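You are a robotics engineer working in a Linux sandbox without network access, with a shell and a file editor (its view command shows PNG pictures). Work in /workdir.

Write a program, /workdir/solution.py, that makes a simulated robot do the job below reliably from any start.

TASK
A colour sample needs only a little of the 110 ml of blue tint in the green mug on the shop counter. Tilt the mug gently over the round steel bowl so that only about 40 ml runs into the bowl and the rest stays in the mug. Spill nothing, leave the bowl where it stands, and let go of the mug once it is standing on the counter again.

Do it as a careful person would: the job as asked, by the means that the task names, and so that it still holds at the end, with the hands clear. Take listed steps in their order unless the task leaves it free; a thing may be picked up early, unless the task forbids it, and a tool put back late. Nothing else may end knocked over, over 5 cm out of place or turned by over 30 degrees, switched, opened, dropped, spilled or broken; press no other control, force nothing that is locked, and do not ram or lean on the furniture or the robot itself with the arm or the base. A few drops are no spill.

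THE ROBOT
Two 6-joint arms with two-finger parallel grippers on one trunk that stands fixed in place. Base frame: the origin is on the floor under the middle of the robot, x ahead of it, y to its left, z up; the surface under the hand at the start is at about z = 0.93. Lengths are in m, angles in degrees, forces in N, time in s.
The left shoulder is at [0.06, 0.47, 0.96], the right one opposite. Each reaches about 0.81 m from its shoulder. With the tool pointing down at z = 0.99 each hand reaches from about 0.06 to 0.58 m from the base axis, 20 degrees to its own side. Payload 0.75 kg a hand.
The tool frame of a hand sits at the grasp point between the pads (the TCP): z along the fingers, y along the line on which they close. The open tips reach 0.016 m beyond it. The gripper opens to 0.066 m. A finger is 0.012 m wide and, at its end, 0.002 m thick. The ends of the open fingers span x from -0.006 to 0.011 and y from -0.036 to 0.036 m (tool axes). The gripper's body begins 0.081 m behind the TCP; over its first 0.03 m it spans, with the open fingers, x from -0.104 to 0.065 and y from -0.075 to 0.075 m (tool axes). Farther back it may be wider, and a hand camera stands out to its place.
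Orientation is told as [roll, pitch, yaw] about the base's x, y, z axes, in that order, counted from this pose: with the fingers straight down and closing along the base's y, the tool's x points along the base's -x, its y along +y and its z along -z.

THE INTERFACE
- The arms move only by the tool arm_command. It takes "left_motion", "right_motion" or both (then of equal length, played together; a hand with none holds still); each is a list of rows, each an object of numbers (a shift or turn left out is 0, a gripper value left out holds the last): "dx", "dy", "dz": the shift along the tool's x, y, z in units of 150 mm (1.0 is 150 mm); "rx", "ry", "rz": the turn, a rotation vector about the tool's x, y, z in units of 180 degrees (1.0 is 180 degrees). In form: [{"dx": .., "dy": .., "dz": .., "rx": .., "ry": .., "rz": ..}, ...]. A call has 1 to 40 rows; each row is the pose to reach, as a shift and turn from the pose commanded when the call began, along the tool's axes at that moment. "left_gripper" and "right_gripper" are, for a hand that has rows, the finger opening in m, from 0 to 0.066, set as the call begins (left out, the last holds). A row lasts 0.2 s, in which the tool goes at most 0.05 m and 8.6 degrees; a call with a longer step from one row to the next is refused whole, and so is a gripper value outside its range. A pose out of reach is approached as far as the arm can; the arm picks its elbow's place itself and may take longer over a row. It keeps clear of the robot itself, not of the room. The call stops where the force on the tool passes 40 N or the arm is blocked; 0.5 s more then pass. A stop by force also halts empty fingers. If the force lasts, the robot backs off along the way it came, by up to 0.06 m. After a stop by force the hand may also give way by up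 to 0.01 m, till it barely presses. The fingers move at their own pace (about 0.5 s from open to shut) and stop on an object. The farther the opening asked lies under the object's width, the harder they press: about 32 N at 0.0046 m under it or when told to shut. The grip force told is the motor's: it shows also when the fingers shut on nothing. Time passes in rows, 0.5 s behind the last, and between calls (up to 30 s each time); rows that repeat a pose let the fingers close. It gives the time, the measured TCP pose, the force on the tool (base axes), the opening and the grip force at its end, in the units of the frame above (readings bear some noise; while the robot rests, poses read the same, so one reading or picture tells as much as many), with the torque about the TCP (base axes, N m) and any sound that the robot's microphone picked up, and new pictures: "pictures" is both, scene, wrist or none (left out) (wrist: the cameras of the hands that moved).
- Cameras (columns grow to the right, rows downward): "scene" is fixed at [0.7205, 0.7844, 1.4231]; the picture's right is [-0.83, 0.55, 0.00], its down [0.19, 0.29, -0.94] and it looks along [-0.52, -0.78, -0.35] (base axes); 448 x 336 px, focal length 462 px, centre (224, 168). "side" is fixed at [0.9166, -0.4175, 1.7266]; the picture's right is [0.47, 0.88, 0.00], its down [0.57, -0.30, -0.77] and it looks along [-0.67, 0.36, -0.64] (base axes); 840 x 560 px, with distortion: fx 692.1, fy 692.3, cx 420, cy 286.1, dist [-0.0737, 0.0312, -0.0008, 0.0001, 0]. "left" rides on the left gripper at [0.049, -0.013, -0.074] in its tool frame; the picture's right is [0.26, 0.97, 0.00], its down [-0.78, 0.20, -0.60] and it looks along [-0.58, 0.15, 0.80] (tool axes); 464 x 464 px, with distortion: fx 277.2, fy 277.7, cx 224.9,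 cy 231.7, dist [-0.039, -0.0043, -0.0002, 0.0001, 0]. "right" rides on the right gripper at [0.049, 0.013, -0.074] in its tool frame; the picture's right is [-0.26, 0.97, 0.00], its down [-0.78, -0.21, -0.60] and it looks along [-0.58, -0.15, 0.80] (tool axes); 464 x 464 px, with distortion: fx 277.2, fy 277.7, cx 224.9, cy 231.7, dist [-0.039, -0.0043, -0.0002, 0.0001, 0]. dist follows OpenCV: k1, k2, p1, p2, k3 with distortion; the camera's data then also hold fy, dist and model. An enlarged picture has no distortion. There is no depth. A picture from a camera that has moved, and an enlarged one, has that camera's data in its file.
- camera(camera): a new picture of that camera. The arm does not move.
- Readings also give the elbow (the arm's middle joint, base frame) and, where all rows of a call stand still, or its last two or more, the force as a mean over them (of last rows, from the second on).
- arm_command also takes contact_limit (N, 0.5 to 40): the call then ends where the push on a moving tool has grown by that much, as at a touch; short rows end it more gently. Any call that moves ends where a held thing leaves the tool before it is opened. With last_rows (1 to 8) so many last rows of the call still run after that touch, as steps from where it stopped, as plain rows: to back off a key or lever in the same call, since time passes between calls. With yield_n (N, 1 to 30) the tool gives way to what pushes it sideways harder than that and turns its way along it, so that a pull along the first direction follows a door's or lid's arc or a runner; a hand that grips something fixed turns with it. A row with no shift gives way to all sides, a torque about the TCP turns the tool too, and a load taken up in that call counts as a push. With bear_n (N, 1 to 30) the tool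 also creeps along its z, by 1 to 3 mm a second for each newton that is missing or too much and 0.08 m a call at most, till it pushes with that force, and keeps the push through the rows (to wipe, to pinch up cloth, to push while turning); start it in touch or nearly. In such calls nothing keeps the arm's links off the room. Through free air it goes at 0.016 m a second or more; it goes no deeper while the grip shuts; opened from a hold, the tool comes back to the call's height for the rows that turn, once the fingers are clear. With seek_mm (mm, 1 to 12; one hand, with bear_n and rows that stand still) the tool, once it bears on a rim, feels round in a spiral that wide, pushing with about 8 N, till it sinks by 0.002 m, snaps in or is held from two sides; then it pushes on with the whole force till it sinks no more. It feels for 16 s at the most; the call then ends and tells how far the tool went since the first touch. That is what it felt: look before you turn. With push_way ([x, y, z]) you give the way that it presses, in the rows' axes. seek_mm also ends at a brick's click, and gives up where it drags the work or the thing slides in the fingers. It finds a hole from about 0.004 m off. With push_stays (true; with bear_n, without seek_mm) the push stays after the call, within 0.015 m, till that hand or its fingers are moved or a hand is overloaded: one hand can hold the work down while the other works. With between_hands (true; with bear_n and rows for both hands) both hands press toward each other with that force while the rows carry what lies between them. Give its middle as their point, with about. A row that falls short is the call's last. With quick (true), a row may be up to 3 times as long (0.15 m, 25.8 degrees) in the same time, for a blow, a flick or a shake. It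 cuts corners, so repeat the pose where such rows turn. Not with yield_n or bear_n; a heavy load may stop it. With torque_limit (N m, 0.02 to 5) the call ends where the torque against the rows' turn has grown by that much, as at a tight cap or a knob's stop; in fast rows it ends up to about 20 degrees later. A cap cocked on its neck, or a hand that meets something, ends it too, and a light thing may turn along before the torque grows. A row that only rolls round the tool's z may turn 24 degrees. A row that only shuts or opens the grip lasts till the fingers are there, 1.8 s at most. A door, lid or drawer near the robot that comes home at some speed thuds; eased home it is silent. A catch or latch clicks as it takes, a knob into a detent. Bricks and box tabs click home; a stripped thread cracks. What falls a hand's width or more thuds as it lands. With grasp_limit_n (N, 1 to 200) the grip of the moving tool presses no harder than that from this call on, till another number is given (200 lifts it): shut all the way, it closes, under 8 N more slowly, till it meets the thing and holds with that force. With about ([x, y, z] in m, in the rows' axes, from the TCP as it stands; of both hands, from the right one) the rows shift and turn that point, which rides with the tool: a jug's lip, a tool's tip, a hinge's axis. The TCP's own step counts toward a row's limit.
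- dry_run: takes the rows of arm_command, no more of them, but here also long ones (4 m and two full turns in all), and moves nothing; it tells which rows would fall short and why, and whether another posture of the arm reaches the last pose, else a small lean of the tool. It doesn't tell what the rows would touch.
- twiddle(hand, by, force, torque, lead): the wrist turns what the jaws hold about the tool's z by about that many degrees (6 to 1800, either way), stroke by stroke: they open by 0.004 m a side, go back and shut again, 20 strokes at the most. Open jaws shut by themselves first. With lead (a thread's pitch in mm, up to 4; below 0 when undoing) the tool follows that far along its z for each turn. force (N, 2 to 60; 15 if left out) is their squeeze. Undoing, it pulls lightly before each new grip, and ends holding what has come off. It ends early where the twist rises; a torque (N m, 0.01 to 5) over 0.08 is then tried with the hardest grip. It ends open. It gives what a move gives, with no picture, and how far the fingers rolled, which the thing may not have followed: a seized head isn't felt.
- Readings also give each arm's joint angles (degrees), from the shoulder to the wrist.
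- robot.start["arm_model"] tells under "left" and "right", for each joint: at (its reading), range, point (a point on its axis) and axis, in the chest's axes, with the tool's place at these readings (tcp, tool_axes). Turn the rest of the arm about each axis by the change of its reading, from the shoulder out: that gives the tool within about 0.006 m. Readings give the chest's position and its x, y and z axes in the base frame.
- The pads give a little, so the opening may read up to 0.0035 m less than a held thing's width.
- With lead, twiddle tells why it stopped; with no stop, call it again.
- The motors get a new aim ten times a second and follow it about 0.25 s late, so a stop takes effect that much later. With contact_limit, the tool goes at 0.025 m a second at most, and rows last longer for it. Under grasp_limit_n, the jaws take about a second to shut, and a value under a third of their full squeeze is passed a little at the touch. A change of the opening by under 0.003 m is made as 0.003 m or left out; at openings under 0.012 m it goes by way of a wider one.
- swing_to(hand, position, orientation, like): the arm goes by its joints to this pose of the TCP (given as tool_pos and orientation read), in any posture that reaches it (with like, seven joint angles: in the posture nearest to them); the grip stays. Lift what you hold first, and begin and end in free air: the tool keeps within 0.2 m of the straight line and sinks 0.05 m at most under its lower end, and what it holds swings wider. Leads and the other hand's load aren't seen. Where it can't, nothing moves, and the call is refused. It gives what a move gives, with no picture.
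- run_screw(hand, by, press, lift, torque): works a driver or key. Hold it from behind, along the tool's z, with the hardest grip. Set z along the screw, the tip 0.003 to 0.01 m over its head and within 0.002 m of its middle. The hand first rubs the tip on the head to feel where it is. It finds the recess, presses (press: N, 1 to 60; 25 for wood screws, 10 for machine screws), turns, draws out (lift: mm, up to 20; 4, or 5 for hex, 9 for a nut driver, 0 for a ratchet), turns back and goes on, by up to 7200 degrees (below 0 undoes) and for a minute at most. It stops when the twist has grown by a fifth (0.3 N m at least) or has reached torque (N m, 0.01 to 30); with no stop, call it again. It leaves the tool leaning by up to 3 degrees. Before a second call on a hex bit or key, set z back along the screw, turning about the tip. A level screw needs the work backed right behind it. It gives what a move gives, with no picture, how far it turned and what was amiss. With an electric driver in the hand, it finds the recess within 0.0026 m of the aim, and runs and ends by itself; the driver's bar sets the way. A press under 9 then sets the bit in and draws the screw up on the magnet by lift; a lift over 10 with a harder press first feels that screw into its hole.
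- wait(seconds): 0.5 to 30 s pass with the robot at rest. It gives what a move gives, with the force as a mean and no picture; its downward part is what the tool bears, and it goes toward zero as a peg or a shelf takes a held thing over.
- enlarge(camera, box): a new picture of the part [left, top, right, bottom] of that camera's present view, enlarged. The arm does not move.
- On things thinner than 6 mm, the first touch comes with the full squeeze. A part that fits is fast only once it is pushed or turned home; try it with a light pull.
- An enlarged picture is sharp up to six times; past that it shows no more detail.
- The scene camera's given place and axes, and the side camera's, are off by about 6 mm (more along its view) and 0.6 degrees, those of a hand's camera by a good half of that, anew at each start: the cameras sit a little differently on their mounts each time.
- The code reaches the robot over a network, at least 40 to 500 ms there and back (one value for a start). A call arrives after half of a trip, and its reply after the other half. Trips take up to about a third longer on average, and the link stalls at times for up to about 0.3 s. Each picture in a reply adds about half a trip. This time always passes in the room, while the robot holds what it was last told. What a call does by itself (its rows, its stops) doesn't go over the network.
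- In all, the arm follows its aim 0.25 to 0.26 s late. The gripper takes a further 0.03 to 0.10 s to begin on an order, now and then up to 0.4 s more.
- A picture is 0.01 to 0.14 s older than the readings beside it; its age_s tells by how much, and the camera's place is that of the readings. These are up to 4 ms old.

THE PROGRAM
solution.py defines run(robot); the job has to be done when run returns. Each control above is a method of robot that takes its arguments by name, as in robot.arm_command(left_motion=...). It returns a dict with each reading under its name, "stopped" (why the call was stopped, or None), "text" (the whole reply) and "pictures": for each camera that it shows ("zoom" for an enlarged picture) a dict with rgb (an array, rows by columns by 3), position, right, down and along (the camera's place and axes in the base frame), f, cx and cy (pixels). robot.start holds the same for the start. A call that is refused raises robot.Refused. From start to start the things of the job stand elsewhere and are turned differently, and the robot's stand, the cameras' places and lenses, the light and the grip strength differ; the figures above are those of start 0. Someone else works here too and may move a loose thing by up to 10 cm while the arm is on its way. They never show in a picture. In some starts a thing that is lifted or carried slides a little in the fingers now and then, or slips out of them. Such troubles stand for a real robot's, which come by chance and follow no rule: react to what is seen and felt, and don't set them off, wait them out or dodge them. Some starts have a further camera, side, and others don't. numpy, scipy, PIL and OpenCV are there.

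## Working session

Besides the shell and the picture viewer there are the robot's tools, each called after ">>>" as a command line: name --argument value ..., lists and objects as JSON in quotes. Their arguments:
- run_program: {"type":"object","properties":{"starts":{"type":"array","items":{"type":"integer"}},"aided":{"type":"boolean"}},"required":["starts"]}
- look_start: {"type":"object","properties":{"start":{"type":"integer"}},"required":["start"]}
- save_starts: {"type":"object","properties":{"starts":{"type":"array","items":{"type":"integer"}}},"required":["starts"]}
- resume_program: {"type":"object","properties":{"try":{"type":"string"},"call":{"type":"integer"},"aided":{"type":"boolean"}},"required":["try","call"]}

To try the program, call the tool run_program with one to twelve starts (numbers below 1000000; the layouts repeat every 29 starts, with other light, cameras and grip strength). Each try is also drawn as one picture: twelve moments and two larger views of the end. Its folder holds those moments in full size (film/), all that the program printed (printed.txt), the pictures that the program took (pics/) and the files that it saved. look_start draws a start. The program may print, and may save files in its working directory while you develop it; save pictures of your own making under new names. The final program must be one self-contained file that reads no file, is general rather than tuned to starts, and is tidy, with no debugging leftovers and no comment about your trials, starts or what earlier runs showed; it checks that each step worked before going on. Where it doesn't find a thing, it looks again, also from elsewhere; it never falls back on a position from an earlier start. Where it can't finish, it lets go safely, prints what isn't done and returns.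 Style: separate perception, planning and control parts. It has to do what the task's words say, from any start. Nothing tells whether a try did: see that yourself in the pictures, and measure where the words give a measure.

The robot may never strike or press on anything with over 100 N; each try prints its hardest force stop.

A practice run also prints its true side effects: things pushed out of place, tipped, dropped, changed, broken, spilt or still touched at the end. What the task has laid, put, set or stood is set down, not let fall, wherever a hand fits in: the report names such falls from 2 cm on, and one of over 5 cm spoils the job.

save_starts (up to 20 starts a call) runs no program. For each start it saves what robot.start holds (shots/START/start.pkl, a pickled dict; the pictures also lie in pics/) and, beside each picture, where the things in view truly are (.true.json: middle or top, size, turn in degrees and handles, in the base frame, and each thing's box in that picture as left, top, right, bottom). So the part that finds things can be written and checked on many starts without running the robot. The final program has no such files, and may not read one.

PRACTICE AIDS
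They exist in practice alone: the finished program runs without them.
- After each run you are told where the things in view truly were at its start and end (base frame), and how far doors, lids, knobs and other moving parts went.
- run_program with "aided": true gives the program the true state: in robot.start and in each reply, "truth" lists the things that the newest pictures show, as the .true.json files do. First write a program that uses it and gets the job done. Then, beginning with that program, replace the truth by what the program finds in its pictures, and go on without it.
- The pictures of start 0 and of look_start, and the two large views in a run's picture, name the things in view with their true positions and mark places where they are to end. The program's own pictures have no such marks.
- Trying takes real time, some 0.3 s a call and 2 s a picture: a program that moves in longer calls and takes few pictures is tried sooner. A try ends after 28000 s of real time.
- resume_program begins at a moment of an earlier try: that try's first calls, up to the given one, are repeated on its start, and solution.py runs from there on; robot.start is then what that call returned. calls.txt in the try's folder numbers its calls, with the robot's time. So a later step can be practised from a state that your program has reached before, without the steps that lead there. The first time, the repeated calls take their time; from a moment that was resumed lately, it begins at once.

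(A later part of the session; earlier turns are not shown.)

```bash
cd /workdir && cat src/c_planning.py
```

```text
# --------------------------------------------------------------------------
# Planning
# --------------------------------------------------------------------------

GRIP_LEAN = 26.0              # of the fingers along the wall, so that the camera looks into the mug
GRIP_DEPTH = 0.009            # a deeper pinch wedges on the curved wall and turns the mug
LEAST_DEPTH = 0.013           # of the fingertips below the rim, for a safe hold
HANDLE_GAP = 52.0             # least angle from the handle to the fingers or the lip
LIFT = 0.035
BOWL_CLEARANCE = 0.028
BOWL_GAP = 0.135              # least distance from the bowl's axis to a place for the mug
CLUTTER_HEIGHT = 0.13         # of unknown things farther back on the counter
FREE_BEHIND = 0.06            # how far behind the mug's axis low parts of the hand may freely go
GOOD_MARGIN = 12.0
AZIMUTHS = np.arange(0.0, 360.0, 10.0)
LIP_WORTH = {155.0: 1.0, 170.0: 0.95, 140.0: 0.92, 125.0: 0.78, 185.0: 0.75}    # by the angle from the fingers
INSET_WORTH = {0.0: 1.0, 0.012: 0.88, 0.024: 0.7}
RELAY_WORTH = 0.65
POUR_HEAD = 0.0025            # how far the tint stands over the lip when it has almost stopped running

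HAND_POINTS = np.array(
    [[x, y, z] for x in (-0.02, 0.02) for y in (-0.075, 0.075) for z in (-0.081, -0.11)]
    + [[-0.115, y, z] for y in (-0.025, 0.025) for z in (-0.081, -0.145)]
    + [[0.065, 0.0, -0.081], [0.0, 0.0, 0.016]])
MUG_POINTS = np.vstack([circle(MUG_RADIUS, 12, -depth) for depth in np.linspace(0, MUG_HEIGHT, 5)] + [HANDLE_LINE])


@dataclass
class Stance:
    """A way to pour: the lip's bearing on the mug and in the room, and its offset from the bowl's middle."""
    lip: float
    heading: float
    inset: np.ndarray


@dataclass
class Plan:
    """Which arm takes the mug with which hold; it pours, or stands the mug at the pose `relay`."""
    score: float
    arm: Kinematics
    hold: np.ndarray
    relay: np.ndarray = None


def tilt_for(volume):
    """The tilt at which this much stays in the mug."""
    def excess(tilt):
        angle = np.radians(tilt)
        return tint_volume(MUG_BORE * np.tan(angle) - POUR_HEAD / np.cos(angle), tilt) - np.clip(volume, 12, 280)
    return brentq(excess, 1.0, 89.9)


def pour_tilts(volume, rest):
    """From a tilt at which the tint lies well back from the lip to the one that leaves the rest."""
    return np.linspace(min(40.0, tilt_for(volume) - 20), tilt_for(rest) + 3, 5)


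def wall_hold(arm, angle):
    """The tool's pose on the mug at this angle from the handle: one finger inside, the camera over the opening."""
    return (turn("z", angle) @ shift([0.034, 0.003 * arm.sign, -GRIP_DEPTH]) @ turn("z", 90 * arm.sign)
            @ turn("y", -GRIP_LEAN) @ turn("x", 180))


def backed_off(tool, distance=0.07):
    return tool @ shift(-distance * UP)


def standing(place, heading):
    return shift(place * [1, 1, 0] + (COUNTER_Z + MUG_HEIGHT) * UP) @ turn("z", heading)


def lifted(mug):
    return shift(LIFT * UP) @ mug


def lookout(arm, target):
    """A high pose with the arm drawn in, from which the fingers do not hide the target."""
    joints = np.array([arm.sign * bearing(target - arm.shoulder), -38.0, 88.0, 0.0, 80.0, -14.0])
    for _ in range(3):
        sight = target - transform(arm.pose(joints), np.array([0.049, 0.0, -0.074]))[0]
        joints[4] = np.clip(angle_between(sight, UP) + 16.0 - joints[1] - joints[2], 20, 120)
    return arm.pose(joints)


def overlooks(arm, centre):
    """Poses from which the camera looks down into the mug past the fingertips, the best first."""
    outward = bearing(centre - arm.shoulder)
    slants, rolls = np.meshgrid([6.0, 14.0, 22.0, 30.0], np.arange(-180.0, 180.0, 30.0))
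    tools = (shift(centre) @ turn("z", outward) @ turn("y", -slants.ravel()) @ shift(0.2 * UP)
             @ turn("z", rolls.ravel()) @ turn("y", -19.0) @ turn("x", 180) @ shift([-0.049, 0.0, 0.074]))
    margins = arm.margin(tools[:, None])
    order = np.argsort(0.4 * slants.ravel() + 0.01 * np.abs(rolls.ravel()) - margins.clip(max=GOOD_MARGIN))
    return [tools[index] for index in order if margins[index] > 0]


def rise_needed(mugs, hold, bowl, beside):
    """How far each pose of the held mug must rise to keep mug and hand off the bowl and the height `beside` it."""
    points = transform(mugs, np.vstack([MUG_POINTS, transform(hold, HAND_POINTS)]))
    beyond = np.linalg.norm(points[..., :2] - bowl[:2], axis=-1) - BOWL_RADIUS
    floor = np.interp(beyond, [0.015, 0.035], [bowl[2] + BOWL_CLEARANCE, beside])
    return (floor - points[..., 2]).max(axis=-1)


def pouring(stance, tilt, hold, bowl):
    """The mug's poses with its lip over the bowl, as low as is safe.  At small tilts the inset grows, for reach."""
    inset = np.interp(tilt, [40, 56], [2.1, 1])[..., None] * stance.inset
    mugs = (shift(bowl + inset) @ turn("z", stance.heading) @ turn("y", tilt)
            @ shift([-MUG_RADIUS, 0, 0]) @ turn("z", -stance.lip))
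    return shift(rise_needed(mugs, hold, bowl, bowl[2] - 0.01)[..., None] * UP) @ mugs


def carry(arm, hold, start, goal, bowl, count=30):
    """The joint margin and the mug's poses on a way that rises over the bowl and tilts no more than its ends."""
    share = np.linspace(0, 1, count)[:, None]
    spins, tips = [], []
    for pose in (start, goal):
        tip = Rotation.from_rotvec(np.cross(UP, pose[:3, 2]) / np.sinc(angle_between(UP, pose[:3, 2]) / 180))
        spins.append(bearing(tip.inv().apply(pose[:3, 0])))
        tips.append(turn("z", -spins[-1])[:3, :3] @ tip.as_rotvec())
    tipping = shift(np.zeros((count, 3)))
    tipping[:, :3, :3] = Rotation.from_rotvec((1 - share) * tips[0] + share * tips[1]).as_matrix()
    line = shift((1 - share) * start[:3, 3] + share * goal[:3, 3])
    fade = np.minimum(1, 6 * np.minimum(share, 1 - share))
    short = wrap(spins[1] - spins[0])
    ways = []
    for swing in (short, short - np.copysign(360, short)):
        mugs = line @ turn("z", spins[0] + swing * share[:, 0]) @ tipping
        rise = np.maximum(rise_needed(mugs, hold, bowl, COUNTER_Z + LIFT), 0)[:, None]
        rise = np.maximum(rise, fade * gaussian_filter1d(maximum_filter1d(rise, 5, axis=0), 1.2, axis=0))
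        mugs = shift(rise * UP) @ mugs
        ways.append((arm.margin(mugs @ hold), mugs))
    return max(ways, key=lambda way: min(way[0], 0))


def grip_scores(arm, tools, place, bowl):
    """How well the hand reaches these poses on a standing mug, and leaves them, with room to spare."""
    hand = transform(tools, HAND_POINTS)
    low = hand[..., 2] < COUNTER_Z + CLUTTER_HEIGHT
    overhang = np.where(low, hand[..., 0] - place[0], 0).max(axis=-1)
    bowl_gap = np.where(low, np.linalg.norm(hand[..., :2] - bowl[:2], axis=-1), 1).min(axis=-1) - BOWL_RADIUS
    margin = arm.margin(np.stack([backed_off(tools), tools, lifted(tools)], axis=-3))
    return np.minimum.reduce([margin, 500 * (FREE_BEHIND - overhang) + GOOD_MARGIN, 500 * (bowl_gap - 0.025)])


def stance_scores(arm, hold, bowl, tilts):
    """The workable stances, the best first, each with its score."""
    found = []
    for opposite, lip_worth in LIP_WORTH.items():
        lip = wrap(bearing(hold[:3, 3]) - arm.sign * opposite)
        if abs(lip) < HANDLE_GAP:
            continue
        for length, inset_worth in INSET_WORTH.items():
            inset = length * level(bearing(arm.shoulder - bowl))
            margins = arm.margin(pouring(Stance(lip, AZIMUTHS[:, None], inset), tilts, hold, bowl) @ hold)
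            scores = margins.clip(max=GOOD_MARGIN) * lip_worth * inset_worth + 0.05 * margins
            found += [(score, Stance(lip, heading, inset)) for score, heading in zip(scores, AZIMUTHS) if score > 0]
            if margins.max() > GOOD_MARGIN:
                break
    return sorted(found, key=lambda entry: -entry[0])


def plan_pour(arm, hold, start, bowl, tilts):
    """The score and the stance for a mug that is held at `start`, or None."""
    options = []
    for score, stance in stance_scores(arm, hold, bowl, tilts)[:10]:
        margin, _ = carry(arm, hold, start, pouring(stance, tilts[0], hold, bowl), bowl)
        if margin > 0:
            options.append((min(score, margin + 3), stance))
            if margin + 3 >= score:
                break
    return max(options, key=lambda option: option[0], default=None)


def plan_direct(arm, mug, bowl, tilts):
    angles = AZIMUTHS[np.abs(wrap(AZIMUTHS)) >= HANDLE_GAP]
    holds = wall_hold(arm, angles)
    scores = grip_scores(arm, mug @ holds, mug[:3, 3], bowl)
    best = None
    for index in np.argsort(-scores):
        if scores[index] <= 0 or (best and best.score > min(scores[index], GOOD_MARGIN) - 0.5):
            break
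        pour = plan_pour(arm, holds[index], lifted(mug), bowl, tilts)
        if pour and (not best or min(scores[index], pour[0]) > best.score):
            best = Plan(min(scores[index], pour[0]), arm, holds[index])
    return best


def free_places(centre, bowl):
    """Places from the mug's toward the bowl's, where the counter is known to be."""
    places = [centre + share * (bowl - centre) * [1, 1, 0] for share in np.linspace(0, 1, 31)]
    front = min(centre[0], bowl[0] - BOWL_RADIUS + MUG_RADIUS)
    places += [np.array([front, place[1], place[2]]) for place in places]
    own = [centre] if np.linalg.norm((centre - bowl)[:2]) > BOWL_RADIUS + MUG_RADIUS + 0.015 else []
    return own + [place for place in places if np.linalg.norm((place - bowl)[:2]) > BOWL_GAP]


def handle_room(place, headings, bowl):
    tips = place + HANDLE_REACH * level(headings)
    return 500 * (np.linalg.norm((tips - bowl)[..., :2], axis=-1) - BOWL_RADIUS - 0.02)


def plan_relay(arms, mug, bowl, tilts):
    """A move of the mug after which one of the arms can pour."""
    places, heading = free_places(mug[:3, 3], bowl), bearing(mug[:3, 0])
    angles = [angle for angle in AZIMUTHS if abs(wrap(angle)) >= HANDLE_GAP]
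    reach = {arm: np.array([grip_scores(arm, standing(place, AZIMUTHS) @ wall_hold(arm, 0), place, bowl)
                            for place in places]) for arm in arms}

    def reach_by_heading(arm, angle):
        return np.roll(reach[arm], -round(angle / AZIMUTHS[1]), axis=1)

    onward = np.full((len(places), len(AZIMUTHS)), -np.inf)
    for arm in arms:
        for angle in angles if reach[arm].max() > 0 else []:
            for score, _ in stance_scores(arm, wall_hold(arm, angle), bowl, tilts)[:1]:
                onward = np.maximum(onward, reach_by_heading(arm, angle).clip(max=score))
    onward = np.minimum(onward, [handle_room(place, AZIMUTHS, bowl) for place in places])
    candidates = []
    for arm in arms:
        for angle in angles:
            hold = wall_hold(arm, angle)
            pick = min(grip_scores(arm, mug @ hold, mug[:3, 3], bowl), GOOD_MARGIN)
            scores = np.minimum(onward, reach_by_heading(arm, angle)).clip(max=pick)
            scores *= 1 - np.abs(wrap(AZIMUTHS - heading)) / 1000
            place, end = np.unravel_index(scores.argmax(), scores.shape)
            if pick > 0 and scores[place, end] > 0:
                candidates.append(Plan(scores[place, end], arm, hold, standing(places[place], AZIMUTHS[end])))
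    for plan in sorted(candidates, key=lambda entry: -entry.score)[:12]:
        margin, _ = carry(plan.arm, plan.hold, lifted(mug), lifted(plan.relay), bowl)
        if margin > 0 and any(plan_direct(arm, plan.relay, bowl, tilts) for arm in arms):
            return replace(plan, score=min(plan.score, margin + 3))
    return None


def plan_job(arms, mug, bowl, tilts, relayed):
    """The next pick: straight to the pour where that leaves room at the joints, else by way of a nearer place."""
    plans = [plan for plan in (plan_direct(arm, mug, bowl, tilts) for arm in arms) if plan]
    if not any(relayed or plan.score > GOOD_MARGIN * RELAY_WORTH for plan in plans):
        relay = plan_relay(arms, mug, bowl, tilts)
        plans += [replace(relay, score=relay.score * RELAY_WORTH)] if relay else []
    return max(plans, key=lambda plan: plan.score, default=None)


def plan_set_down(arm, hold, start, wanted, bowl):
    """The mug's pose on the counter nearest to the wanted one that the hand reaches, or None."""
    options = []
    turns = wrap(AZIMUTHS)
    for place in free_places(wanted[:3, 3], bowl):
        mugs = shift(place - wanted[:3, 3]) @ wanted @ turn("z", turns)
        scores = np.minimum(grip_scores(arm, mugs @ hold, place, bowl), handle_room(place, bearing(mugs[:, :3, 0]), bowl))
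        costs = np.linalg.norm(place - wanted[:3, 3]) * 200 + np.abs(turns) / 10 - scores.clip(max=2)
        options += [(cost, mug) for cost, score, mug in zip(costs, scores, mugs) if score > -3]
    for _, mug in sorted(options, key=lambda option: option[0])[:30]:
        if carry(arm, hold, start, lifted(mug), bowl)[0] > min(arm.margin((start @ hold)[None]), 0) - 3:
            return mug
    return None
```

```bash
cd /workdir && cat src/d_control.py src/e_job.py
```

```text
# --------------------------------------------------------------------------
# Control: one arm with its gripper and camera
# --------------------------------------------------------------------------

JOINT_FRICTION = np.array([0.2, 0.6, 0.35, 0.25, 0.25, 0.25])    # degrees by which each joint sticks

# Paces, in metres and degrees a row.
BRISK = (0.028, 5.5)
STEADY = (0.014, 3.5)
CAREFUL = (0.008, 1.5)
GENTLE = (0.006, 0.7)


def straight(start, goal, count=12):
    share = np.linspace(0, 1, count)[:, None]
    spin = Rotation.from_matrix(goal[:3, :3] @ start[:3, :3].T).as_rotvec()
    poses = shift((1 - share) * start[:3, 3] + share * goal[:3, 3])
    poses[:, :3, :3] = Rotation.from_rotvec(share * spin).as_matrix() @ start[:3, :3]
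    return poses


def resample(path, knots, at):
    return np.column_stack([np.interp(at, knots, column) for column in path.T])


def rows_between(poses, pace):
    """How many rows each step of a path takes at this pace."""
    turns = Rotation.from_matrix(poses[:-1, :3, :3]).inv() * Rotation.from_matrix(poses[1:, :3, :3])
    return np.maximum(np.linalg.norm(np.diff(poses[:, :3, 3], axis=0), axis=1) / pace[0],
                      np.degrees(turns.magnitude()) / pace[1])


class Hand:
    """An arm with its gripper and camera.  Its aim leads the wanted pose by the soft joints' sag and friction."""

    def __init__(self, robot, side):
        self.robot, self.side = robot, side
        self.arm = Kinematics(robot.start, side)
        self.reading = robot.start
        self.aim = self.joints
        self.drift = np.zeros(6)         # which way each joint last moved
        self.lost_lead = np.zeros(6)     # what a stop has taken out of the aim
        self.camera = View(robot.start["pictures"][side])
        self.camera.pose = np.linalg.inv(self.pose) @ self.camera.pose
        self.finger_pictures = [self.camera.rgb]
        self.mount_error = np.zeros(3)
        self.hold = None                 # the tool's pose on the mug while it has the mug
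        self.at_mug = False

    @property
    def pose(self):
        return pose_from_reading(self.reading, self.side)

    @property
    def joints(self):
        return self.arm.joints(self.pose)

    @property
    def opening(self):
        return self.reading[self.side + "_width"]

    @property
    def mug(self):
        return self.pose @ np.linalg.inv(self.hold)

    # Moving

    def play(self, aims, opening=None):
        """Send aims for the joints as rows, with more between them where a step would be too long."""
        path = np.vstack([self.aim, aims])
        knots = np.concatenate([[0], np.cumsum(np.ceil(rows_between(self.arm.pose(path), (0.046, 8.0)) + 1e-6))])
        aims = resample(path, knots, np.arange(1, knots[-1] + 1))
        for first in range(0, len(aims), 40):
            batch, lead = aims[first:first + 40], self.aim - self.joints
            steps = np.linalg.inv(self.arm.pose(self.aim)) @ self.arm.pose(batch)
            rows = np.hstack([steps[:, :3, 3] / 0.15, Rotation.from_matrix(steps[:, :3, :3]).as_rotvec() / np.pi])
            order = {self.side + "_motion": [dict(zip(("dx", "dy", "dz", "rx", "ry", "rz"), row))
                                             for row in rows.tolist()]}
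            if opening is not None:
                order[self.side + "_gripper"] = opening
            self.reading = self.robot.arm_command(**order)
            self.aim = batch[-1]
            if self.reading["stopped"]:
                self.aim, self.drift, self.lost_lead = self.joints, np.zeros(6), self.lost_lead + lead
                raise Trouble(f"the {self.side} arm was stopped: {self.reading['stopped']}")
            self.lost_lead = np.zeros(6)

    def track(self, path, pace, opening=None, longest=16, unload=False):
        """Follow a path of joint angles in pieces, each with a soft start and end and a fresh measure of the sag.

        With `unload` the lead fades, so that the counter takes over the weight.
        """
        knots = np.concatenate([[0], np.cumsum(rows_between(self.arm.pose(path), pace) + 1e-6)])
        ends = np.linspace(0, knots[-1], int(knots[-1] / longest) + 2)
        for begin, end in zip(ends, ends[1:]):
            count = int(end - begin) + (12 if unload else 4)
            speed = np.minimum(np.minimum(np.arange(1, count + 1), np.arange(count, 0, -1)), 3)
            share = np.concatenate([[0], np.cumsum(speed) / speed.sum()])
            wanted = resample(path, knots, begin + share * (end - begin))
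            wanted += (self.joints - wanted[0]) * (1 - share[:, None])
            sag = self.aim - self.joints - JOINT_FRICTION * self.drift + self.lost_lead
            aims = []
            for before, joints, done in zip(wanted, wanted[1:], share[1:]):
                self.drift = np.clip(self.drift + (joints - before) / 0.15, -1, 1)
                aims.append(joints + sag * (1 - done * unload) + JOINT_FRICTION * self.drift)
            self.play(np.array(aims), opening)

    def follow(self, poses, pace, **options):
        self.track(np.unwrap(self.arm.joints(poses), period=360, axis=0), pace, **options)

    def move(self, pose, pace, **options):
        self.follow(straight(self.pose, pose), pace, **options)

    def swing(self, pose, **options):
        """Go through free air by the joints, unless the hand is there already."""
        goal = self.arm.joints(pose)
        if np.abs(goal - self.joints).max() > 2.5 or options:
            self.track(np.linspace(self.joints, goal, 20), BRISK, longest=34, **options)

    def grip(self, opening):
        self.play(np.tile(self.aim + self.lost_lead, (5, 1)), opening)

    # Looking

    def take(self, picture):
        view = View(picture)
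        view.pose = view.pose @ shift(self.mount_error)
        return view

    def look(self):
        """The camera's whole picture.  The first ones with open fingers also tell how the camera is mounted."""
        picture = self.robot.camera(camera=self.side)["pictures"][self.side]
        if self.opening > WIDE_OPEN - 0.001 and len(self.finger_pictures) < 6:
            self.finger_pictures.append(View(picture).rgb)
            self.mount_error = camera_offset(self.camera, self.finger_pictures)
        return self.take(picture)

    def look_closely(self, rim, radius):
        """An enlarged picture of this much round a rim's middle, as far as that is in view."""
        points = transform(np.linalg.inv(self.pose) @ rim, circle(radius, 12))
        pixels = self.camera.project(points - self.camera.pose[:3, :3] @ self.mount_error)
        low = np.clip(pixels.min(axis=0), 0, self.camera.size - 40)
        high = np.clip(pixels.max(axis=0), low + 40, self.camera.size)
        box = [int(value) for value in (*low, *high)]
        return self.take(self.robot.enlarge(camera=self.side, box=box)["pictures"]["zoom"])

    def sight(self, vessel, candidate, least=0.55):
        """The sighting of a vessel that stands about there, or None."""
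        view = self.look_closely(shift(candidate), 1.5 * vessel.radius)
        sway = 8.0 if angle_between(view.position - candidate, UP) > 25 else 0.5
        rim = fit_rim(view, vessel, shift(candidate), 0.008, sway, least)
        return None if rim is None else sighting_of(view, vessel, rim)

    def find(self, vessel):
        """The sighting of a vessel that stands anywhere in view, or None."""
        sightings = (self.sight(vessel, candidate) for candidate in ring_candidates(self.look(), vessel))
        return next(filter(None, sightings), None)

    def gauge_standing(self):
        """The mug below the camera, with its handle's direction and its contents, or None."""
        for candidate in ring_candidates(self.look(), MUG):
            view = self.look_closely(shift(candidate), HANDLE_REACH + 0.01)
            rim = fit_rim(view, MUG, shift(candidate), 0.008, 0.5, 0.55)
            if rim is not None and abs(rim[2, 3] - MUG.rim_z) < 0.03:
                mug = find_handle(view, rim)
                return None if mug is None else fit_tint(self.look_closely(mug, MUG_RADIUS + 0.008), mug)
        return None

    def refit(self, mug, reach, sway):
        """A close picture of the mug and its pose in it; that is None if it is not within `reach` of this one."""
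        view = self.look_closely(mug, MUG_RADIUS + reach)
        return view, fit_rim(view, MUG, mug, reach, sway)

    # Handling the mug

    def pick(self, mug, hold):
        """Steer the fingers over the wall by sight, pinch it and lift.  Returns the pose in which the mug stood."""
        self.swing(lifted(backed_off(mug @ hold)), opening=WALL_OPENING)
        self.at_mug = True
        for step, reach in enumerate((0.025, 0.012, 0.01, 0.008, 0.008, 0.008)):
            _, mug = self.refit(mug, reach, 3.0)
            if mug is None:
                raise Trouble("the mug is no longer where the hand was going")
            goal = mug @ hold
            if np.linalg.norm((goal - self.pose)[:3, 3]) < (0.002 if step < 4 else 0.004):
                break
            self.move(goal if step else backed_off(goal, 0.045), CAREFUL)
        else:
            raise Trouble("the fingers did not get round the mug's wall")
        self.grip(0.0)
        if not 0.002 < self.opening < 0.012:
            raise Trouble("the fingers did not close on the mug's wall")
        self.hold = np.linalg.inv(mug) @ self.pose
        self.check_hold()
        raised = lifted(self.pose)
        for _ in range(2):
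            self.move(raised, GENTLE)
        self.check_hold()
        return mug

    def check_hold(self):
        """Measure anew how the mug sits in the fingers.  Returns the picture."""
        for reach in (0.008, 0.02):
            view, mug = self.refit(self.mug, reach, 6.0)
            if mug is not None:
                self.hold = np.linalg.inv(mug) @ self.pose
                break
        if self.opening < 0.002:
            self.hold = None
            raise Trouble("the mug has slipped out of the fingers")
        return view

    def has_slid(self):
        return transform(self.hold, 0.016 * UP[None])[0, 2] > -LEAST_DEPTH

    def bring(self, mugs, pace, **options):
        """Take the held mug through these poses."""
        self.follow(mugs @ self.hold, pace, **options)

    def stand_mug(self, home):
        """Lower the mug till the counter bears it, and let go."""
        self.move(shift(0.01 * UP) @ home @ self.hold, GENTLE)
        goal = shift(-0.003 * UP) @ home @ self.hold
        for _ in range(3):
            self.move(goal, GENTLE, unload=True)
            if self.pose[2, 3] > goal[2, 3] - 0.005:
                break
            goal[2, 3] = self.pose[2, 3] - 0.003
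        self.withdraw()

    def withdraw(self):
        """Open the fingers and draw them off the mug."""
        self.grip(WALL_OPENING)
        self.hold = None
        clear = backed_off(self.pose)
        self.move(clear, CAREFUL)
        self.at_mug = False
        self.swing(lifted(clear), opening=WIDE_OPEN)


# --------------------------------------------------------------------------
# Control: the job
# --------------------------------------------------------------------------

# Where the cameras are aimed in a search: x, and y counted toward the hand's own side.
SEARCH_TARGETS = [(0.42, 0.15), (0.38, 0.35), (0.42, -0.08), (0.3, 0.1), (0.4, 0.58), (0.56, 0.2)]
ROUNDS = 8
CYCLES = 8
DWELL = 3.0                   # seconds at a pour's deepest tilt
FIRST_RESERVE = 17.0          # how much of the dose the first tilt leaves to later ones
NEAR_ENOUGH = 3.0             # a shortfall that ends the pouring
TOP_UP_FROM = 6.0             # a shortfall in the standing mug for which it is taken up again
GAUGE_TILT_BIAS = 2.2         # the tint climbs the wall, so that its edge overstates the tilt
GAUGE_GAIN = 1.05


class NotFound(Exception):
    """A thing shows from nowhere."""


class Job:
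    def __init__(self, robot):
        self.robot = robot
        self.hands = [Hand(robot, side) for side in ("left", "right")]
        self.bowl = None              # the middle of its rim
        self.watch = {}               # for each hand, where it aimed to see the bowl and what it saw
        self.mug = None               # its pose on the counter
        self.home = None              # the same as the hand that has it measured it
        self.volume = None            # what is in the mug
        self.rest = None              # what is to stay in it
        self.relayed = False
        self.tilted = False

    def other(self, hand):
        return self.hands[hand is self.hands[0]]

    # Finding the things

    def search(self, vessel, hands):
        for x, y in SEARCH_TARGETS:
            for hand in hands:
                hand.swing(lookout(hand.arm, np.array([x, y * np.sign(hand.arm.shoulder[1]), vessel.rim_z])))
                seen = hand.find(vessel)
                if seen:
                    return seen.place
        raise NotFound(f"the {vessel.name} was not found")

    def watch_bowl(self, hand, place):
        """Aim this hand's camera at the bowl, and note what it sees."""
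        self.watch.pop(hand, None)
        for offset in ([0, 0, 0], [0, 0, -0.05], [-0.05, 0, 0], [0.05, 0, 0]):
            post = lookout(hand.arm, place + offset)
            hand.swing(post)
            seen = hand.find(BOWL)
            if seen and np.linalg.norm(seen.place - place) < 0.12:
                self.watch[hand] = post, seen
                return

    def locate_bowl(self):
        """Fix the bowl's place from both sides."""
        place = self.search(BOWL, self.hands) if self.bowl is None else self.bowl
        for _ in range(3):
            for hand in self.hands:
                self.watch_bowl(hand, place)
            sightings = [seen for _, seen in self.watch.values()]
            if not sightings:
                place = self.search(BOWL, self.hands)
            elif np.linalg.norm(sightings[0].place - sightings[-1].place) < 0.05:
                self.bowl = fuse(sightings)
                return
        raise Trouble("the cameras do not agree on the bowl's place")

    def bowl_has_moved(self, hand):
        """Check the bowl with the free hand's camera, and follow it if someone has moved it."""
        if hand in self.watch:
            post, before = self.watch[hand]
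            seen = hand.sight(BOWL, before.place, least=0.3) or hand.find(BOWL)
            if seen:
                move = seen.place - before.place
                if np.linalg.norm(move) < 0.012:
                    return False
                self.bowl, self.watch[hand] = self.bowl + move, (post, seen)
                return True
        self.watch_bowl(hand, self.bowl)
        if hand not in self.watch:
            raise Trouble("the bowl is out of sight")
        place = self.watch[hand][1].place
        if np.linalg.norm(place - self.bowl) < 0.025:
            return False
        self.bowl = place
        return True

    def make_room_for(self, hand):
        idle = self.other(hand)
        idle.swing(self.watch[idle][0] if idle in self.watch else lookout(idle.arm, self.bowl))

    def inspect_mug(self, hand=None):
        """Look down into the standing mug for its pose and contents.  Returns the hand that looked."""
        place = self.search(MUG, self.hands) if self.mug is None else self.mug[:3, 3]
        for attempt in range(6):
            nearest = sorted(self.hands, key=lambda one: (one is not hand, np.linalg.norm(one.arm.shoulder - place)))
            options = [(one, pose) for one in nearest for pose in overlooks(one.arm, place)]
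            if not options:
                break
            looker, pose = options[attempt % len(options)]
            self.make_room_for(looker)
            looker.swing(pose)
            gauge = looker.gauge_standing()
            if not gauge:
                seen = looker.find(MUG)
                place = seen.place if seen else self.search(MUG, nearest)
            elif np.linalg.norm((gauge.mug[:3, 3] - place)[:2]) > 0.035:
                place = gauge.mug[:3, 3]
            else:
                self.mug, self.volume = standing(gauge.mug[:3, 3], bearing(gauge.mug[:3, 0])), gauge.volume
                if not self.tilted:
                    self.rest = self.volume - DOSE
                return looker
        raise Trouble("the mug's handle and contents could not be made out")

    # Moving the mug

    def plan(self):
        """Choose a hand and a hold, from a look at the mug with that hand's own camera."""
        hand = None
        for _ in range(3):
            looker = self.inspect_mug(hand)
            plan = plan_job([one.arm for one in self.hands], self.mug, self.bowl,
                            pour_tilts(self.volume, self.rest), self.relayed)
            if not plan:
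                raise Trouble("no arm reaches both the mug and the bowl")
            hand = next(one for one in self.hands if one.arm is plan.arm)
            if hand is looker:
                return hand, plan
        self.make_room_for(hand)
        return hand, plan

    def carry(self, hand, goal):
        """Take the mug to this pose, with an eye on how it sits in the fingers."""
        _, mugs = carry(hand.arm, hand.hold, hand.mug, goal, self.bowl)
        third = len(mugs) // 3
        for first in range(0, len(mugs), third):
            hand.bring(mugs[max(first - 1, 0):first + third], STEADY, longest=12)
            hand.check_hold()
        hand.move(goal @ hand.hold, GENTLE)

    def set_down(self, hand, wanted):
        home = plan_set_down(hand.arm, hand.hold, hand.mug, wanted, self.bowl)
        self.home = wanted if home is None else home
        self.carry(hand, lifted(self.home))
        self.mug = standing(self.home[:3, 3], bearing(self.home[:3, 0]))
        hand.stand_mug(self.home)

    # Pouring

    def stage(self, hand, tilts):
        """Bring the lip over the bowl at the first tilt.  Returns the stance."""
        self.bowl_has_moved(self.other(hand))
        for _ in range(3):
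            plan = plan_pour(hand.arm, hand.hold, hand.mug, self.bowl, tilts)
            if not plan or hand.has_slid():
                raise Trouble("the mug has to be gripped anew")
            self.carry(hand, pouring(plan[1], tilts[0], hand.hold, self.bowl))
            if not self.bowl_has_moved(self.other(hand)):
                return plan[1]
        raise Trouble("the bowl does not stay in its place")

    def gauge_held(self, hand, up, sway):
        self.robot.wait(seconds=1.0)
        for _ in range(2):
            view = hand.check_hold()
            gauge = fit_tint(view, hand.mug, up, sway)
            if gauge:
                return gauge
        raise Trouble("the tint does not show in the held mug")

    def tip(self, hand, stance, low, high):
        """Tilt the mug from `low` to `high`, let it run and tilt it back.  Returns the tilt that was reached."""
        def sweep(start, end, pace):
            hand.bring(pouring(stance, np.linspace(start, end, 8), hand.hold, self.bowl), pace)

        self.tilted = True
        onset = min(high - 6, low + 14)
        try:
            sweep(low, onset, CAREFUL)
            hand.check_hold()
            sweep(onset, high, GENTLE)
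            self.robot.wait(seconds=DWELL)
            hand.check_hold()
            return angle_between(hand.mug[:3, 2], UP)
        finally:
            if hand.hold is not None:
                sweep(angle_between(hand.mug[:3, 2], UP), low, CAREFUL)
                sweep(low, low, GENTLE)

    def pour(self, hand):
        """Tilt deeper each time, by what the gauge tells between the tilts, till the rest is left."""
        tilts = pour_tilts(self.volume, self.rest)
        stance = self.stage(hand, tilts)
        before = self.gauge_held(hand, UP, 4.0)
        overread = angle_between(hand.mug[:3, 2], UP) - angle_between(before.mug[:3, 2], before.up) + GAUGE_TILT_BIAS
        tilt = tilt_for(self.rest + FIRST_RESERVE) + overread
        for _ in range(CYCLES):
            reached = self.tip(hand, stance, tilts[0], tilt)
            after = self.gauge_held(hand, before.up, 1.0)
            poured = GAUGE_GAIN * (before.volume - after.volume)
            self.volume, before = self.volume - poured, after
            if self.volume < self.rest + NEAR_ENOUGH:
                return
            tilt = max(tilt, reached) + np.clip(0.85 * (tilt_for(self.rest) - tilt_for(self.volume)), 0.6, 5)
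            if hand.has_slid() or self.bowl_has_moved(self.other(hand)):
                raise Trouble("the mug has slid or the bowl has moved")

    # The whole

    def work_round(self):
        """Pick the mug up once, to stand it nearer or to pour.  Returns whether the dose is then in the bowl."""
        self.locate_bowl()
        hand, plan = self.plan()
        if self.volume < self.rest + TOP_UP_FROM:
            return True
        self.home = hand.pick(self.mug, plan.hold)
        if plan.relay is not None:
            self.bowl_has_moved(self.other(hand))
            self.set_down(hand, plan.relay)
            self.relayed = True
            return False
        self.pour(hand)
        self.bowl_has_moved(self.other(hand))
        self.set_down(hand, self.home)
        self.inspect_mug(hand)
        return self.volume < self.rest + TOP_UP_FROM

    def free_hands(self):
        """Stand a held mug on the counter, and draw the fingers off it."""
        for hand in self.hands:
            for _ in range(4):
                try:
                    if hand.hold is not None:
                        self.set_down(hand, self.mug if self.home is None else self.home)
                    elif hand.at_mug:
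                        hand.withdraw()
                except Trouble as trouble:
                    print(f"While freeing the hand, {trouble}.")

    def run(self):
        done = False
        for _ in range(ROUNDS):
            try:
                done = self.work_round()
            except Trouble as trouble:
                print(f"Beginning anew: {trouble}.")
                self.free_hands()
            except NotFound as trouble:
                print(f"Giving up: {trouble}.")
                break
            if done:
                break
        self.free_hands()
        for hand in self.hands:
            hand.swing(lookout(hand.arm, hand.arm.shoulder + [0.4, 0, 0]))
        poured = self.rest + DOSE - self.volume if self.tilted else 0.0
        print(f"{'Done' if done else 'Not done'}: about {poured:.0f} ml of {DOSE:.0f} ml have been poured.")


def run(robot):
    Job(robot).run()
```

```bash
cd /workdir && cat src/b_perception.py
```

```text
# --------------------------------------------------------------------------
# Perception
# --------------------------------------------------------------------------

# Corners of a finger's outline in the tool frame, y counted from its pad.
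FINGER_OUTLINE = np.array([[0.0131, 0.0149, -0.010], [0.0092, -0.0003, 0.0158],
                           [-0.0008, -0.0006, 0.0151], [-0.0173, 0.004, -0.030]])


class View:
    """A picture with its camera."""

    def __init__(self, picture):
        self.rgb = np.asarray(picture["rgb"], np.float32)
        self.size = np.array(self.rgb.shape[1::-1])
        self.pose = frame(picture["position"], unit(np.array(picture["along"])), np.array(picture["right"]))
        self.focal = np.array([picture["f"], picture.get("fy") or picture["f"]])
        self.centre = np.array([picture["cx"], picture["cy"]])
        self.lens = np.zeros(5) if picture.get("dist") is None else np.array(picture["dist"])

    @property
    def position(self):
        return self.pose[:3, 3]

    def distort(self, ideal):
        x, y = ideal[..., 0], ideal[..., 1]
        k1, k2, p1, p2, k3 = self.lens
        r2 = np.minimum(x * x + y * y, 2.0)
        gain = 1 + r2 * (k1 + r2 * (k2 + r2 * k3))
        return np.stack([x * gain + 2 * p1 * x * y + p2 * (r2 + 2 * x * x),
                         y * gain + 2 * p2 * x * y + p1 * (r2 + 2 * y * y)], axis=-1)

    def project(self, points):
        local = (points - self.position) @ self.pose[:3, :3]
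        return self.distort(local[..., :2] / np.maximum(local[..., 2:], 1e-3)) * self.focal + self.centre

    def rays(self, pixels):
        ideal = seen = (pixels - self.centre) / self.focal
        for _ in range(6):
            ideal = ideal + seen - self.distort(ideal)
        return unit(np.concatenate([ideal, np.ones_like(ideal[..., :1])], axis=-1) @ self.pose[:3, :3].T)

    def on_plane(self, rays, point, normal):
        return self.position + rays * ((point - self.position) @ normal / (rays @ normal))[..., None]

    def scale(self, point):
        """Pixels per metre at that point."""
        return self.focal[0] / max((point - self.position) @ self.pose[:3, 2], 1e-3)

    def shows(self, pixels):
        return np.all((pixels > 2) & (pixels < self.size - 3), axis=-1)


def sample(image, pixels):
    grid = pixels.reshape(len(pixels), -1, 2).astype(np.float32) - 0.5
    values = cv2.remap(image, grid[..., 0], grid[..., 1], cv2.INTER_LINEAR, borderMode=cv2.BORDER_REPLICATE)
    return values.reshape(pixels.shape[:-1] + image.shape[2:])


def gradients(image, blur):
    smooth = cv2.GaussianBlur(image, (0, 0), blur)
    return cv2.Sobel(smooth, cv2.CV_32F, 1, 0) / 8, cv2.Sobel(smooth, cv2.CV_32F, 0, 1) / 8


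def outward_normals(loop):
    """Of a closed curve of pixels that runs along the first axis."""
    along = np.roll(loop, -1, axis=0) - np.roll(loop, 1, axis=0)
    normals = unit(along[..., ::-1] * [1, -1] + 1e-9)
    return normals * np.sign(np.sum((loop - loop.mean(axis=0)) * normals, axis=(0, -1)))[..., None]


def find_edges(view, image, pixels, normals, reach, order=1, share=1.0):
    """Along each normal, a rise (order 1) or a ridge (order 2), and its strength.

    Of those with at least `share` of the strongest one's strength, the outermost is taken.
    """
    steps = np.arange(-reach - 4, reach + 4.01, 0.5)
    profiles = sample(image, pixels[:, None] + steps[:, None] * normals[:, None])
    response = gaussian_filter1d(profiles, 2, axis=1, order=order) * (2 if order == 1 else -4)
    peaks = response * ((response == maximum_filter1d(response, 3, axis=1)) & (np.abs(steps) <= reach))
    best = len(steps) - 1 - (peaks >= share * peaks.max(axis=1, keepdims=True))[:, ::-1].argmax(axis=1)
    before, peak, after = (response[np.arange(len(best)), np.clip(best + k, 0, len(steps) - 1)] for k in (-1, 0, 1))
    between = np.clip(0.25 * (before - after) / np.minimum(before - 2 * peak + after, -1e-9), -0.5, 0.5)
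    found = pixels + (steps[best] + between)[:, None] * normals
    return found, peaks[np.arange(len(best)), best] * view.shows(found)


def camera_offset(view, pictures):
    """How far a hand camera truly is from its given place, in its own axes, told by the open fingers' outline.

    `view` is the camera in the tool's frame.  Edges that show in none of the pictures do not count.
    """
    points, ahead = [], []
    for side in (-1, 1):
        corners = (FINGER_OUTLINE + [0, WIDE_OPEN / 2, 0]) * [1, side, 1]
        for first, second, count in zip(corners, corners[1:], (10, 5, 10)):
            points.append(first + np.linspace(0.15, 0.85, count)[:, None] * (second - first))
            ahead.append(points[-1] + 0.01 * (second - first))
    points = np.vstack(points)
    along = unit(view.project(np.vstack(ahead)) - view.project(points))[:, None]
    best = np.zeros(3)
    for step, count, blur in ((0.001, 9, 2.0), (0.0003, 5, 1.0)):
        offsets = best + np.mgrid[(slice(-count, count + 1),) * 3].reshape(3, -1).T * step * [1, 1, 1.8]
        pixels = view.project(points - (offsets @ view.pose[:3, :3].T)[:, None])
        scores = 0.0
        for rgb in pictures:
            dx, dy = (sample(slope, pixels) for slope in gradients(np.log(rgb + 20), blur))
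            across = np.abs(dx * along[..., 1] - dy * along[..., 0]).max(axis=-1)
            lengthwise = np.abs(dx * along[..., 0] + dy * along[..., 1]).max(axis=-1)
            edge = np.maximum(across - 2 * lengthwise, 0)
            scores += (edge / (edge + 0.04)).mean(axis=1)
        best = offsets[scores.argmax()]
    return best


def fit_curves(view, curves, finders, sways, reach):
    """Fit closed curves to edges that lie up to `reach` pixels off.

    `curves` gives their points for a vector of values, which are expected within `sways` of zero.
    Returns the values and, for each curve, the share of it that was seen.
    """
    sways, values = np.array(sways), np.zeros(len(sways))
    for search in np.geomspace(max(reach, 6), 2.5, 4):
        matches = []
        for points, finder in zip(curves(values), finders):
            pixels = view.project(points)
            normals = outward_normals(pixels)
            found, good = finder(view, points, pixels, normals, search)
            if good.sum() < 12:
                return values, [0.0] * len(finders)
            matches.append((good, found[good], normals[good]))
        spread = max(search / 6, 0.4)

        def misses(trial):
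            return [np.sum((view.project(points[good]) - found) * normals, axis=1)
                    for points, (good, found, normals) in zip(curves(trial), matches)]

        def residuals(trial):
            off = np.concatenate(misses(trial)) / spread
            return np.concatenate([np.sign(off) * np.sqrt(np.log1p(off ** 2)), 2 * trial / sways])

        values = least_squares(residuals, values, x_scale=sways, method="lm").x
    return values, [np.sum(np.abs(off) < 0.9) / len(match[0]) for off, match in zip(misses(values), matches)]


def greenness(view):
    red, green, blue = np.moveaxis(view.rgb, -1, 0)
    return (green - (red + blue) / 2) / (cv2.GaussianBlur(green, (0, 0), 3) + 25)


def mug_edges(view, points, pixels, normals, reach):
    """Where the white lining meets the green glaze."""
    found, strength = find_edges(view, greenness(view), pixels, normals, reach)
    lining = sample(view.rgb, found - 2.5 * normals)
    return found, (strength > 0.025) & (lining.min(axis=1) > 0.62 * lining.max(axis=1)) & (lining.max(axis=1) > 40)


def bowl_edges(view, points, pixels, normals, reach):
    """The bright ridge of the steel rim, with grey inside it."""
    found, strength = find_edges(view, np.log(view.rgb.min(axis=2) + 20), pixels, normals, reach, order=2)
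    inside = sample(view.rgb, found - 5 * normals)
    return found, (strength > 0.015) & (np.ptp(inside, axis=1) < 0.35 * inside.max(axis=1) + 5)


def mug_outline():
    ring = circle(1.0, 200)
    return ring * (MUG_RIM_RADIUS + MUG_OVAL[0] * np.cos(np.radians(2 * (bearing(ring) - MUG_OVAL[1]))))[:, None]


@dataclass(eq=False)
class Vessel:
    """How a vessel's rim looks, and how high it is when the vessel stands on the counter."""
    name: str
    radius: float
    rim_z: float
    outline: np.ndarray
    edges: callable


MUG = Vessel("mug", MUG_RIM_RADIUS, COUNTER_Z + MUG_HEIGHT, mug_outline(), mug_edges)
BOWL = Vessel("bowl", BOWL_RIM_RADIUS, COUNTER_Z + BOWL_HEIGHT, circle(BOWL_RIM_RADIUS, 200), bowl_edges)


def ring_candidates(view, vessel):
    """Middles of level rings of the vessel's size and height that are white or grey inside, the likeliest first."""
    step = 0.002
    size = int(vessel.radius / step) + 6
    offsets = np.mgrid[-size:size + 1, -size:size + 1] * step
    distance, double_angle = np.hypot(*offsets), 2 * np.arctan2(*offsets)
    ring = np.exp(-((distance - vessel.radius) / 0.004) ** 2)
    disc = 1.0 * (distance < vessel.radius - 0.008)
    area = np.mgrid[0.14:0.74:step, -0.7:0.7:step, 0:1][..., 0].transpose(1, 2, 0)
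    found = []
    for height in vessel.rim_z + np.linspace(-0.03, 0.03, 5):
        points = area + height * UP
        pixels = view.project(points)
        top = sample(view.rgb, pixels)
        shown = view.shows(pixels) & (angle_between(view.position - points, UP) < 72)
        dx, dy = gradients(np.log(top + 20), 1.0)
        edges = ((dx + 1j * dy) ** 2).sum(axis=2)
        edges *= shown / (np.abs(edges) + 0.001)
        roundness = (cv2.filter2D(edges.real, -1, ring * np.cos(double_angle))
                     + cv2.filter2D(edges.imag, -1, ring * np.sin(double_angle))) / ring.sum()
        grey = shown * np.interp(np.ptp(top, axis=2) / (top.max(axis=2) + 15), [0.25, 0.45], [1, 0])
        scores = roundness * cv2.filter2D(grey, -1, disc / disc.sum())
        peaks = (scores == maximum_filter(scores, 25)) & (scores > 0.3)
        found += zip(scores[peaks], points[peaks])
    best = []
    for _, point in sorted(found, key=lambda entry: -entry[0]):
        if all(angle_between(point - view.position, other - view.position) > 4 for other in best):
            best.append(point)
    return best[:3]


def fit_rim(view, vessel, guess, reach, sway, least=0.3):
    """The vessel's pose, up to `reach` from the guess and leaning by about `sway`.

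    None if less than the share `least` of its rim shows.
    """
    values, (seen,) = fit_curves(view, lambda trial: [transform(nudged(guess, trial), vessel.outline)], [vessel.edges],
                                 [0.05] * 3 + [sway] * 2, reach * view.scale(guess[:3, 3]))
    return nudged(guess, values) if seen > least else None


@dataclass
class Sighting:
    """Where a camera saw a standing vessel's rim.  Its distance is far surer than its bearing."""
    camera: np.ndarray
    place: np.ndarray


def sighting_of(view, vessel, rim):
    """The sighting with the camera's lean taken out.  None if the vessel would not look so on the counter."""
    sight = Rotation.from_rotvec(np.cross(rim[:3, 2], UP)).apply(rim[:3, 3] - view.position)
    drop = view.position[2] - vessel.rim_z
    if angle_between(rim[:3, 2], UP) > 12 or abs(sight[2] + drop) > 0.035:
        return None
    if np.linalg.norm(sight[:2]) > drop:
        sight = np.sqrt(max(sight @ sight - drop ** 2, 0)) * level(bearing(sight))
    return Sighting(view.position, (view.position + sight) * [1, 1, 0] + vessel.rim_z * UP)


def fuse(sightings):
    """The place that best agrees with sightings from different sides."""
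    ways = [level(bearing(sighting.place - sighting.camera)) for sighting in sightings]
    weights = [np.eye(3) + 10 * np.outer(way, way) for way in ways]
    return np.linalg.solve(sum(weights), sum(weight @ seen.place for weight, seen in zip(weights, sightings)))


def find_handle(view, mug):
    """The mug's pose turned so that x points to the handle.  None if no handle shows."""
    red, green, blue = np.moveaxis(view.rgb, -1, 0)
    glaze = np.clip(8 * (green - np.maximum(red, blue)) / (green + 25), 0, 1)
    turns = np.arange(0.0, 360.0, 2.0)
    pixels = view.project(transform(mug @ turn("z", turns), HANDLE_LINE[:4]))
    found = sample(glaze, pixels) * view.shows(pixels)
    scores = (found - (np.roll(found, 9, axis=0) + np.roll(found, -9, axis=0)) / 2).mean(axis=1)
    scores = gaussian_filter1d(scores, 2, mode="wrap")
    return mug @ turn("z", turns[scores.argmax()]) if scores.max() > 0.4 else None


def tint_edge(mug, up, depth):
    """Where a surface with the normal `up`, which cuts the mug's axis at this depth, meets the wall."""
    ring = circle(MUG_BORE, 240)
    slope = up @ mug[:3, :3]
    return transform(mug, ring - (np.asarray(depth)[..., None] + ring @ slope / slope[2])[..., None] * UP)


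def tint_volume(depth, tilt):
    across = np.linspace(-0.995, 0.995, 200)
    column = MUG_DEPTH - depth + across * MUG_BORE * np.tan(np.radians(tilt))
    return 1e6 * np.pi * MUG_BORE ** 2 * np.average(column.clip(0), weights=np.sqrt(1 - across ** 2))


def shows_inside(view, mug, points):
    """Whether points of the inner wall show through the mug's mouth."""
    centre, axis = mug[:3, 3], mug[:3, 2]
    mouth = np.linalg.norm(view.on_plane(points - view.position, centre, axis) - centre, axis=-1)
    return (mouth < MUG_BORE - 0.001) & (np.abs((centre - points) @ axis - MUG_DEPTH / 2) < MUG_DEPTH / 2 - 0.004)


@dataclass
class Gauge:
    """What one picture tells of the mug and its contents."""
    mug: np.ndarray
    up: np.ndarray
    volume: float
    seen: float


def fit_tint(view, mug, up=None, sway=2.0):
    """Measure the tint in a mug whose rim was found; without `up`, the mug stands.  None if no edge shows."""
    shade = view.rgb[..., :2].mean(axis=2) - 0.5 * view.rgb[..., 2]
    depths = np.arange(0.03, 0.15, 0.0005)
    points = tint_edge(mug, mug[:3, 2] if up is None else up, depths).swapaxes(0, 1)
    pixels = view.project(points)
    normals = outward_normals(pixels)
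    dx, dy = (sample(slope, pixels) for slope in gradients(np.log(shade.clip(0) + 8), 2.5))
    rise = dx * normals[..., 0] + dy * normals[..., 1] - 2 * np.abs(dx * normals[..., 1] - dy * normals[..., 0])
    depth = depths[(rise.clip(0, 0.1) * shows_inside(view, mug, points)).sum(axis=0).argmax()]

    def tint_edges(view, points, pixels, normals, reach):
        found, strength = find_edges(view, shade, pixels, normals, reach, share=0.4)
        darker = sample(shade, found - 3 * normals) < 0.85 * sample(shade, found + 3 * normals)
        return found, (strength > 1) & darker & shows_inside(view, mug, points)

    def state(values):
        pose = nudged(mug, values)
        normal = pose[:3, 2] if up is None else (turn("x", values[6]) @ turn("y", values[7]))[:3, :3] @ up
        return pose, normal, depth + values[5]

    values, seen = fit_curves(view, lambda trial: [transform(state(trial)[0], MUG.outline), tint_edge(*state(trial))],
                              [mug_edges, tint_edges], [0.05] * 3 + [5.0] * 2 + [0.05] + [sway] * 2, 12)
    pose, normal, depth = state(values)
    return Gauge(pose, normal, tint_volume(depth, angle_between(normal, pose[:3, 2])), seen[1]) if seen[1] > 0.08 else None
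```

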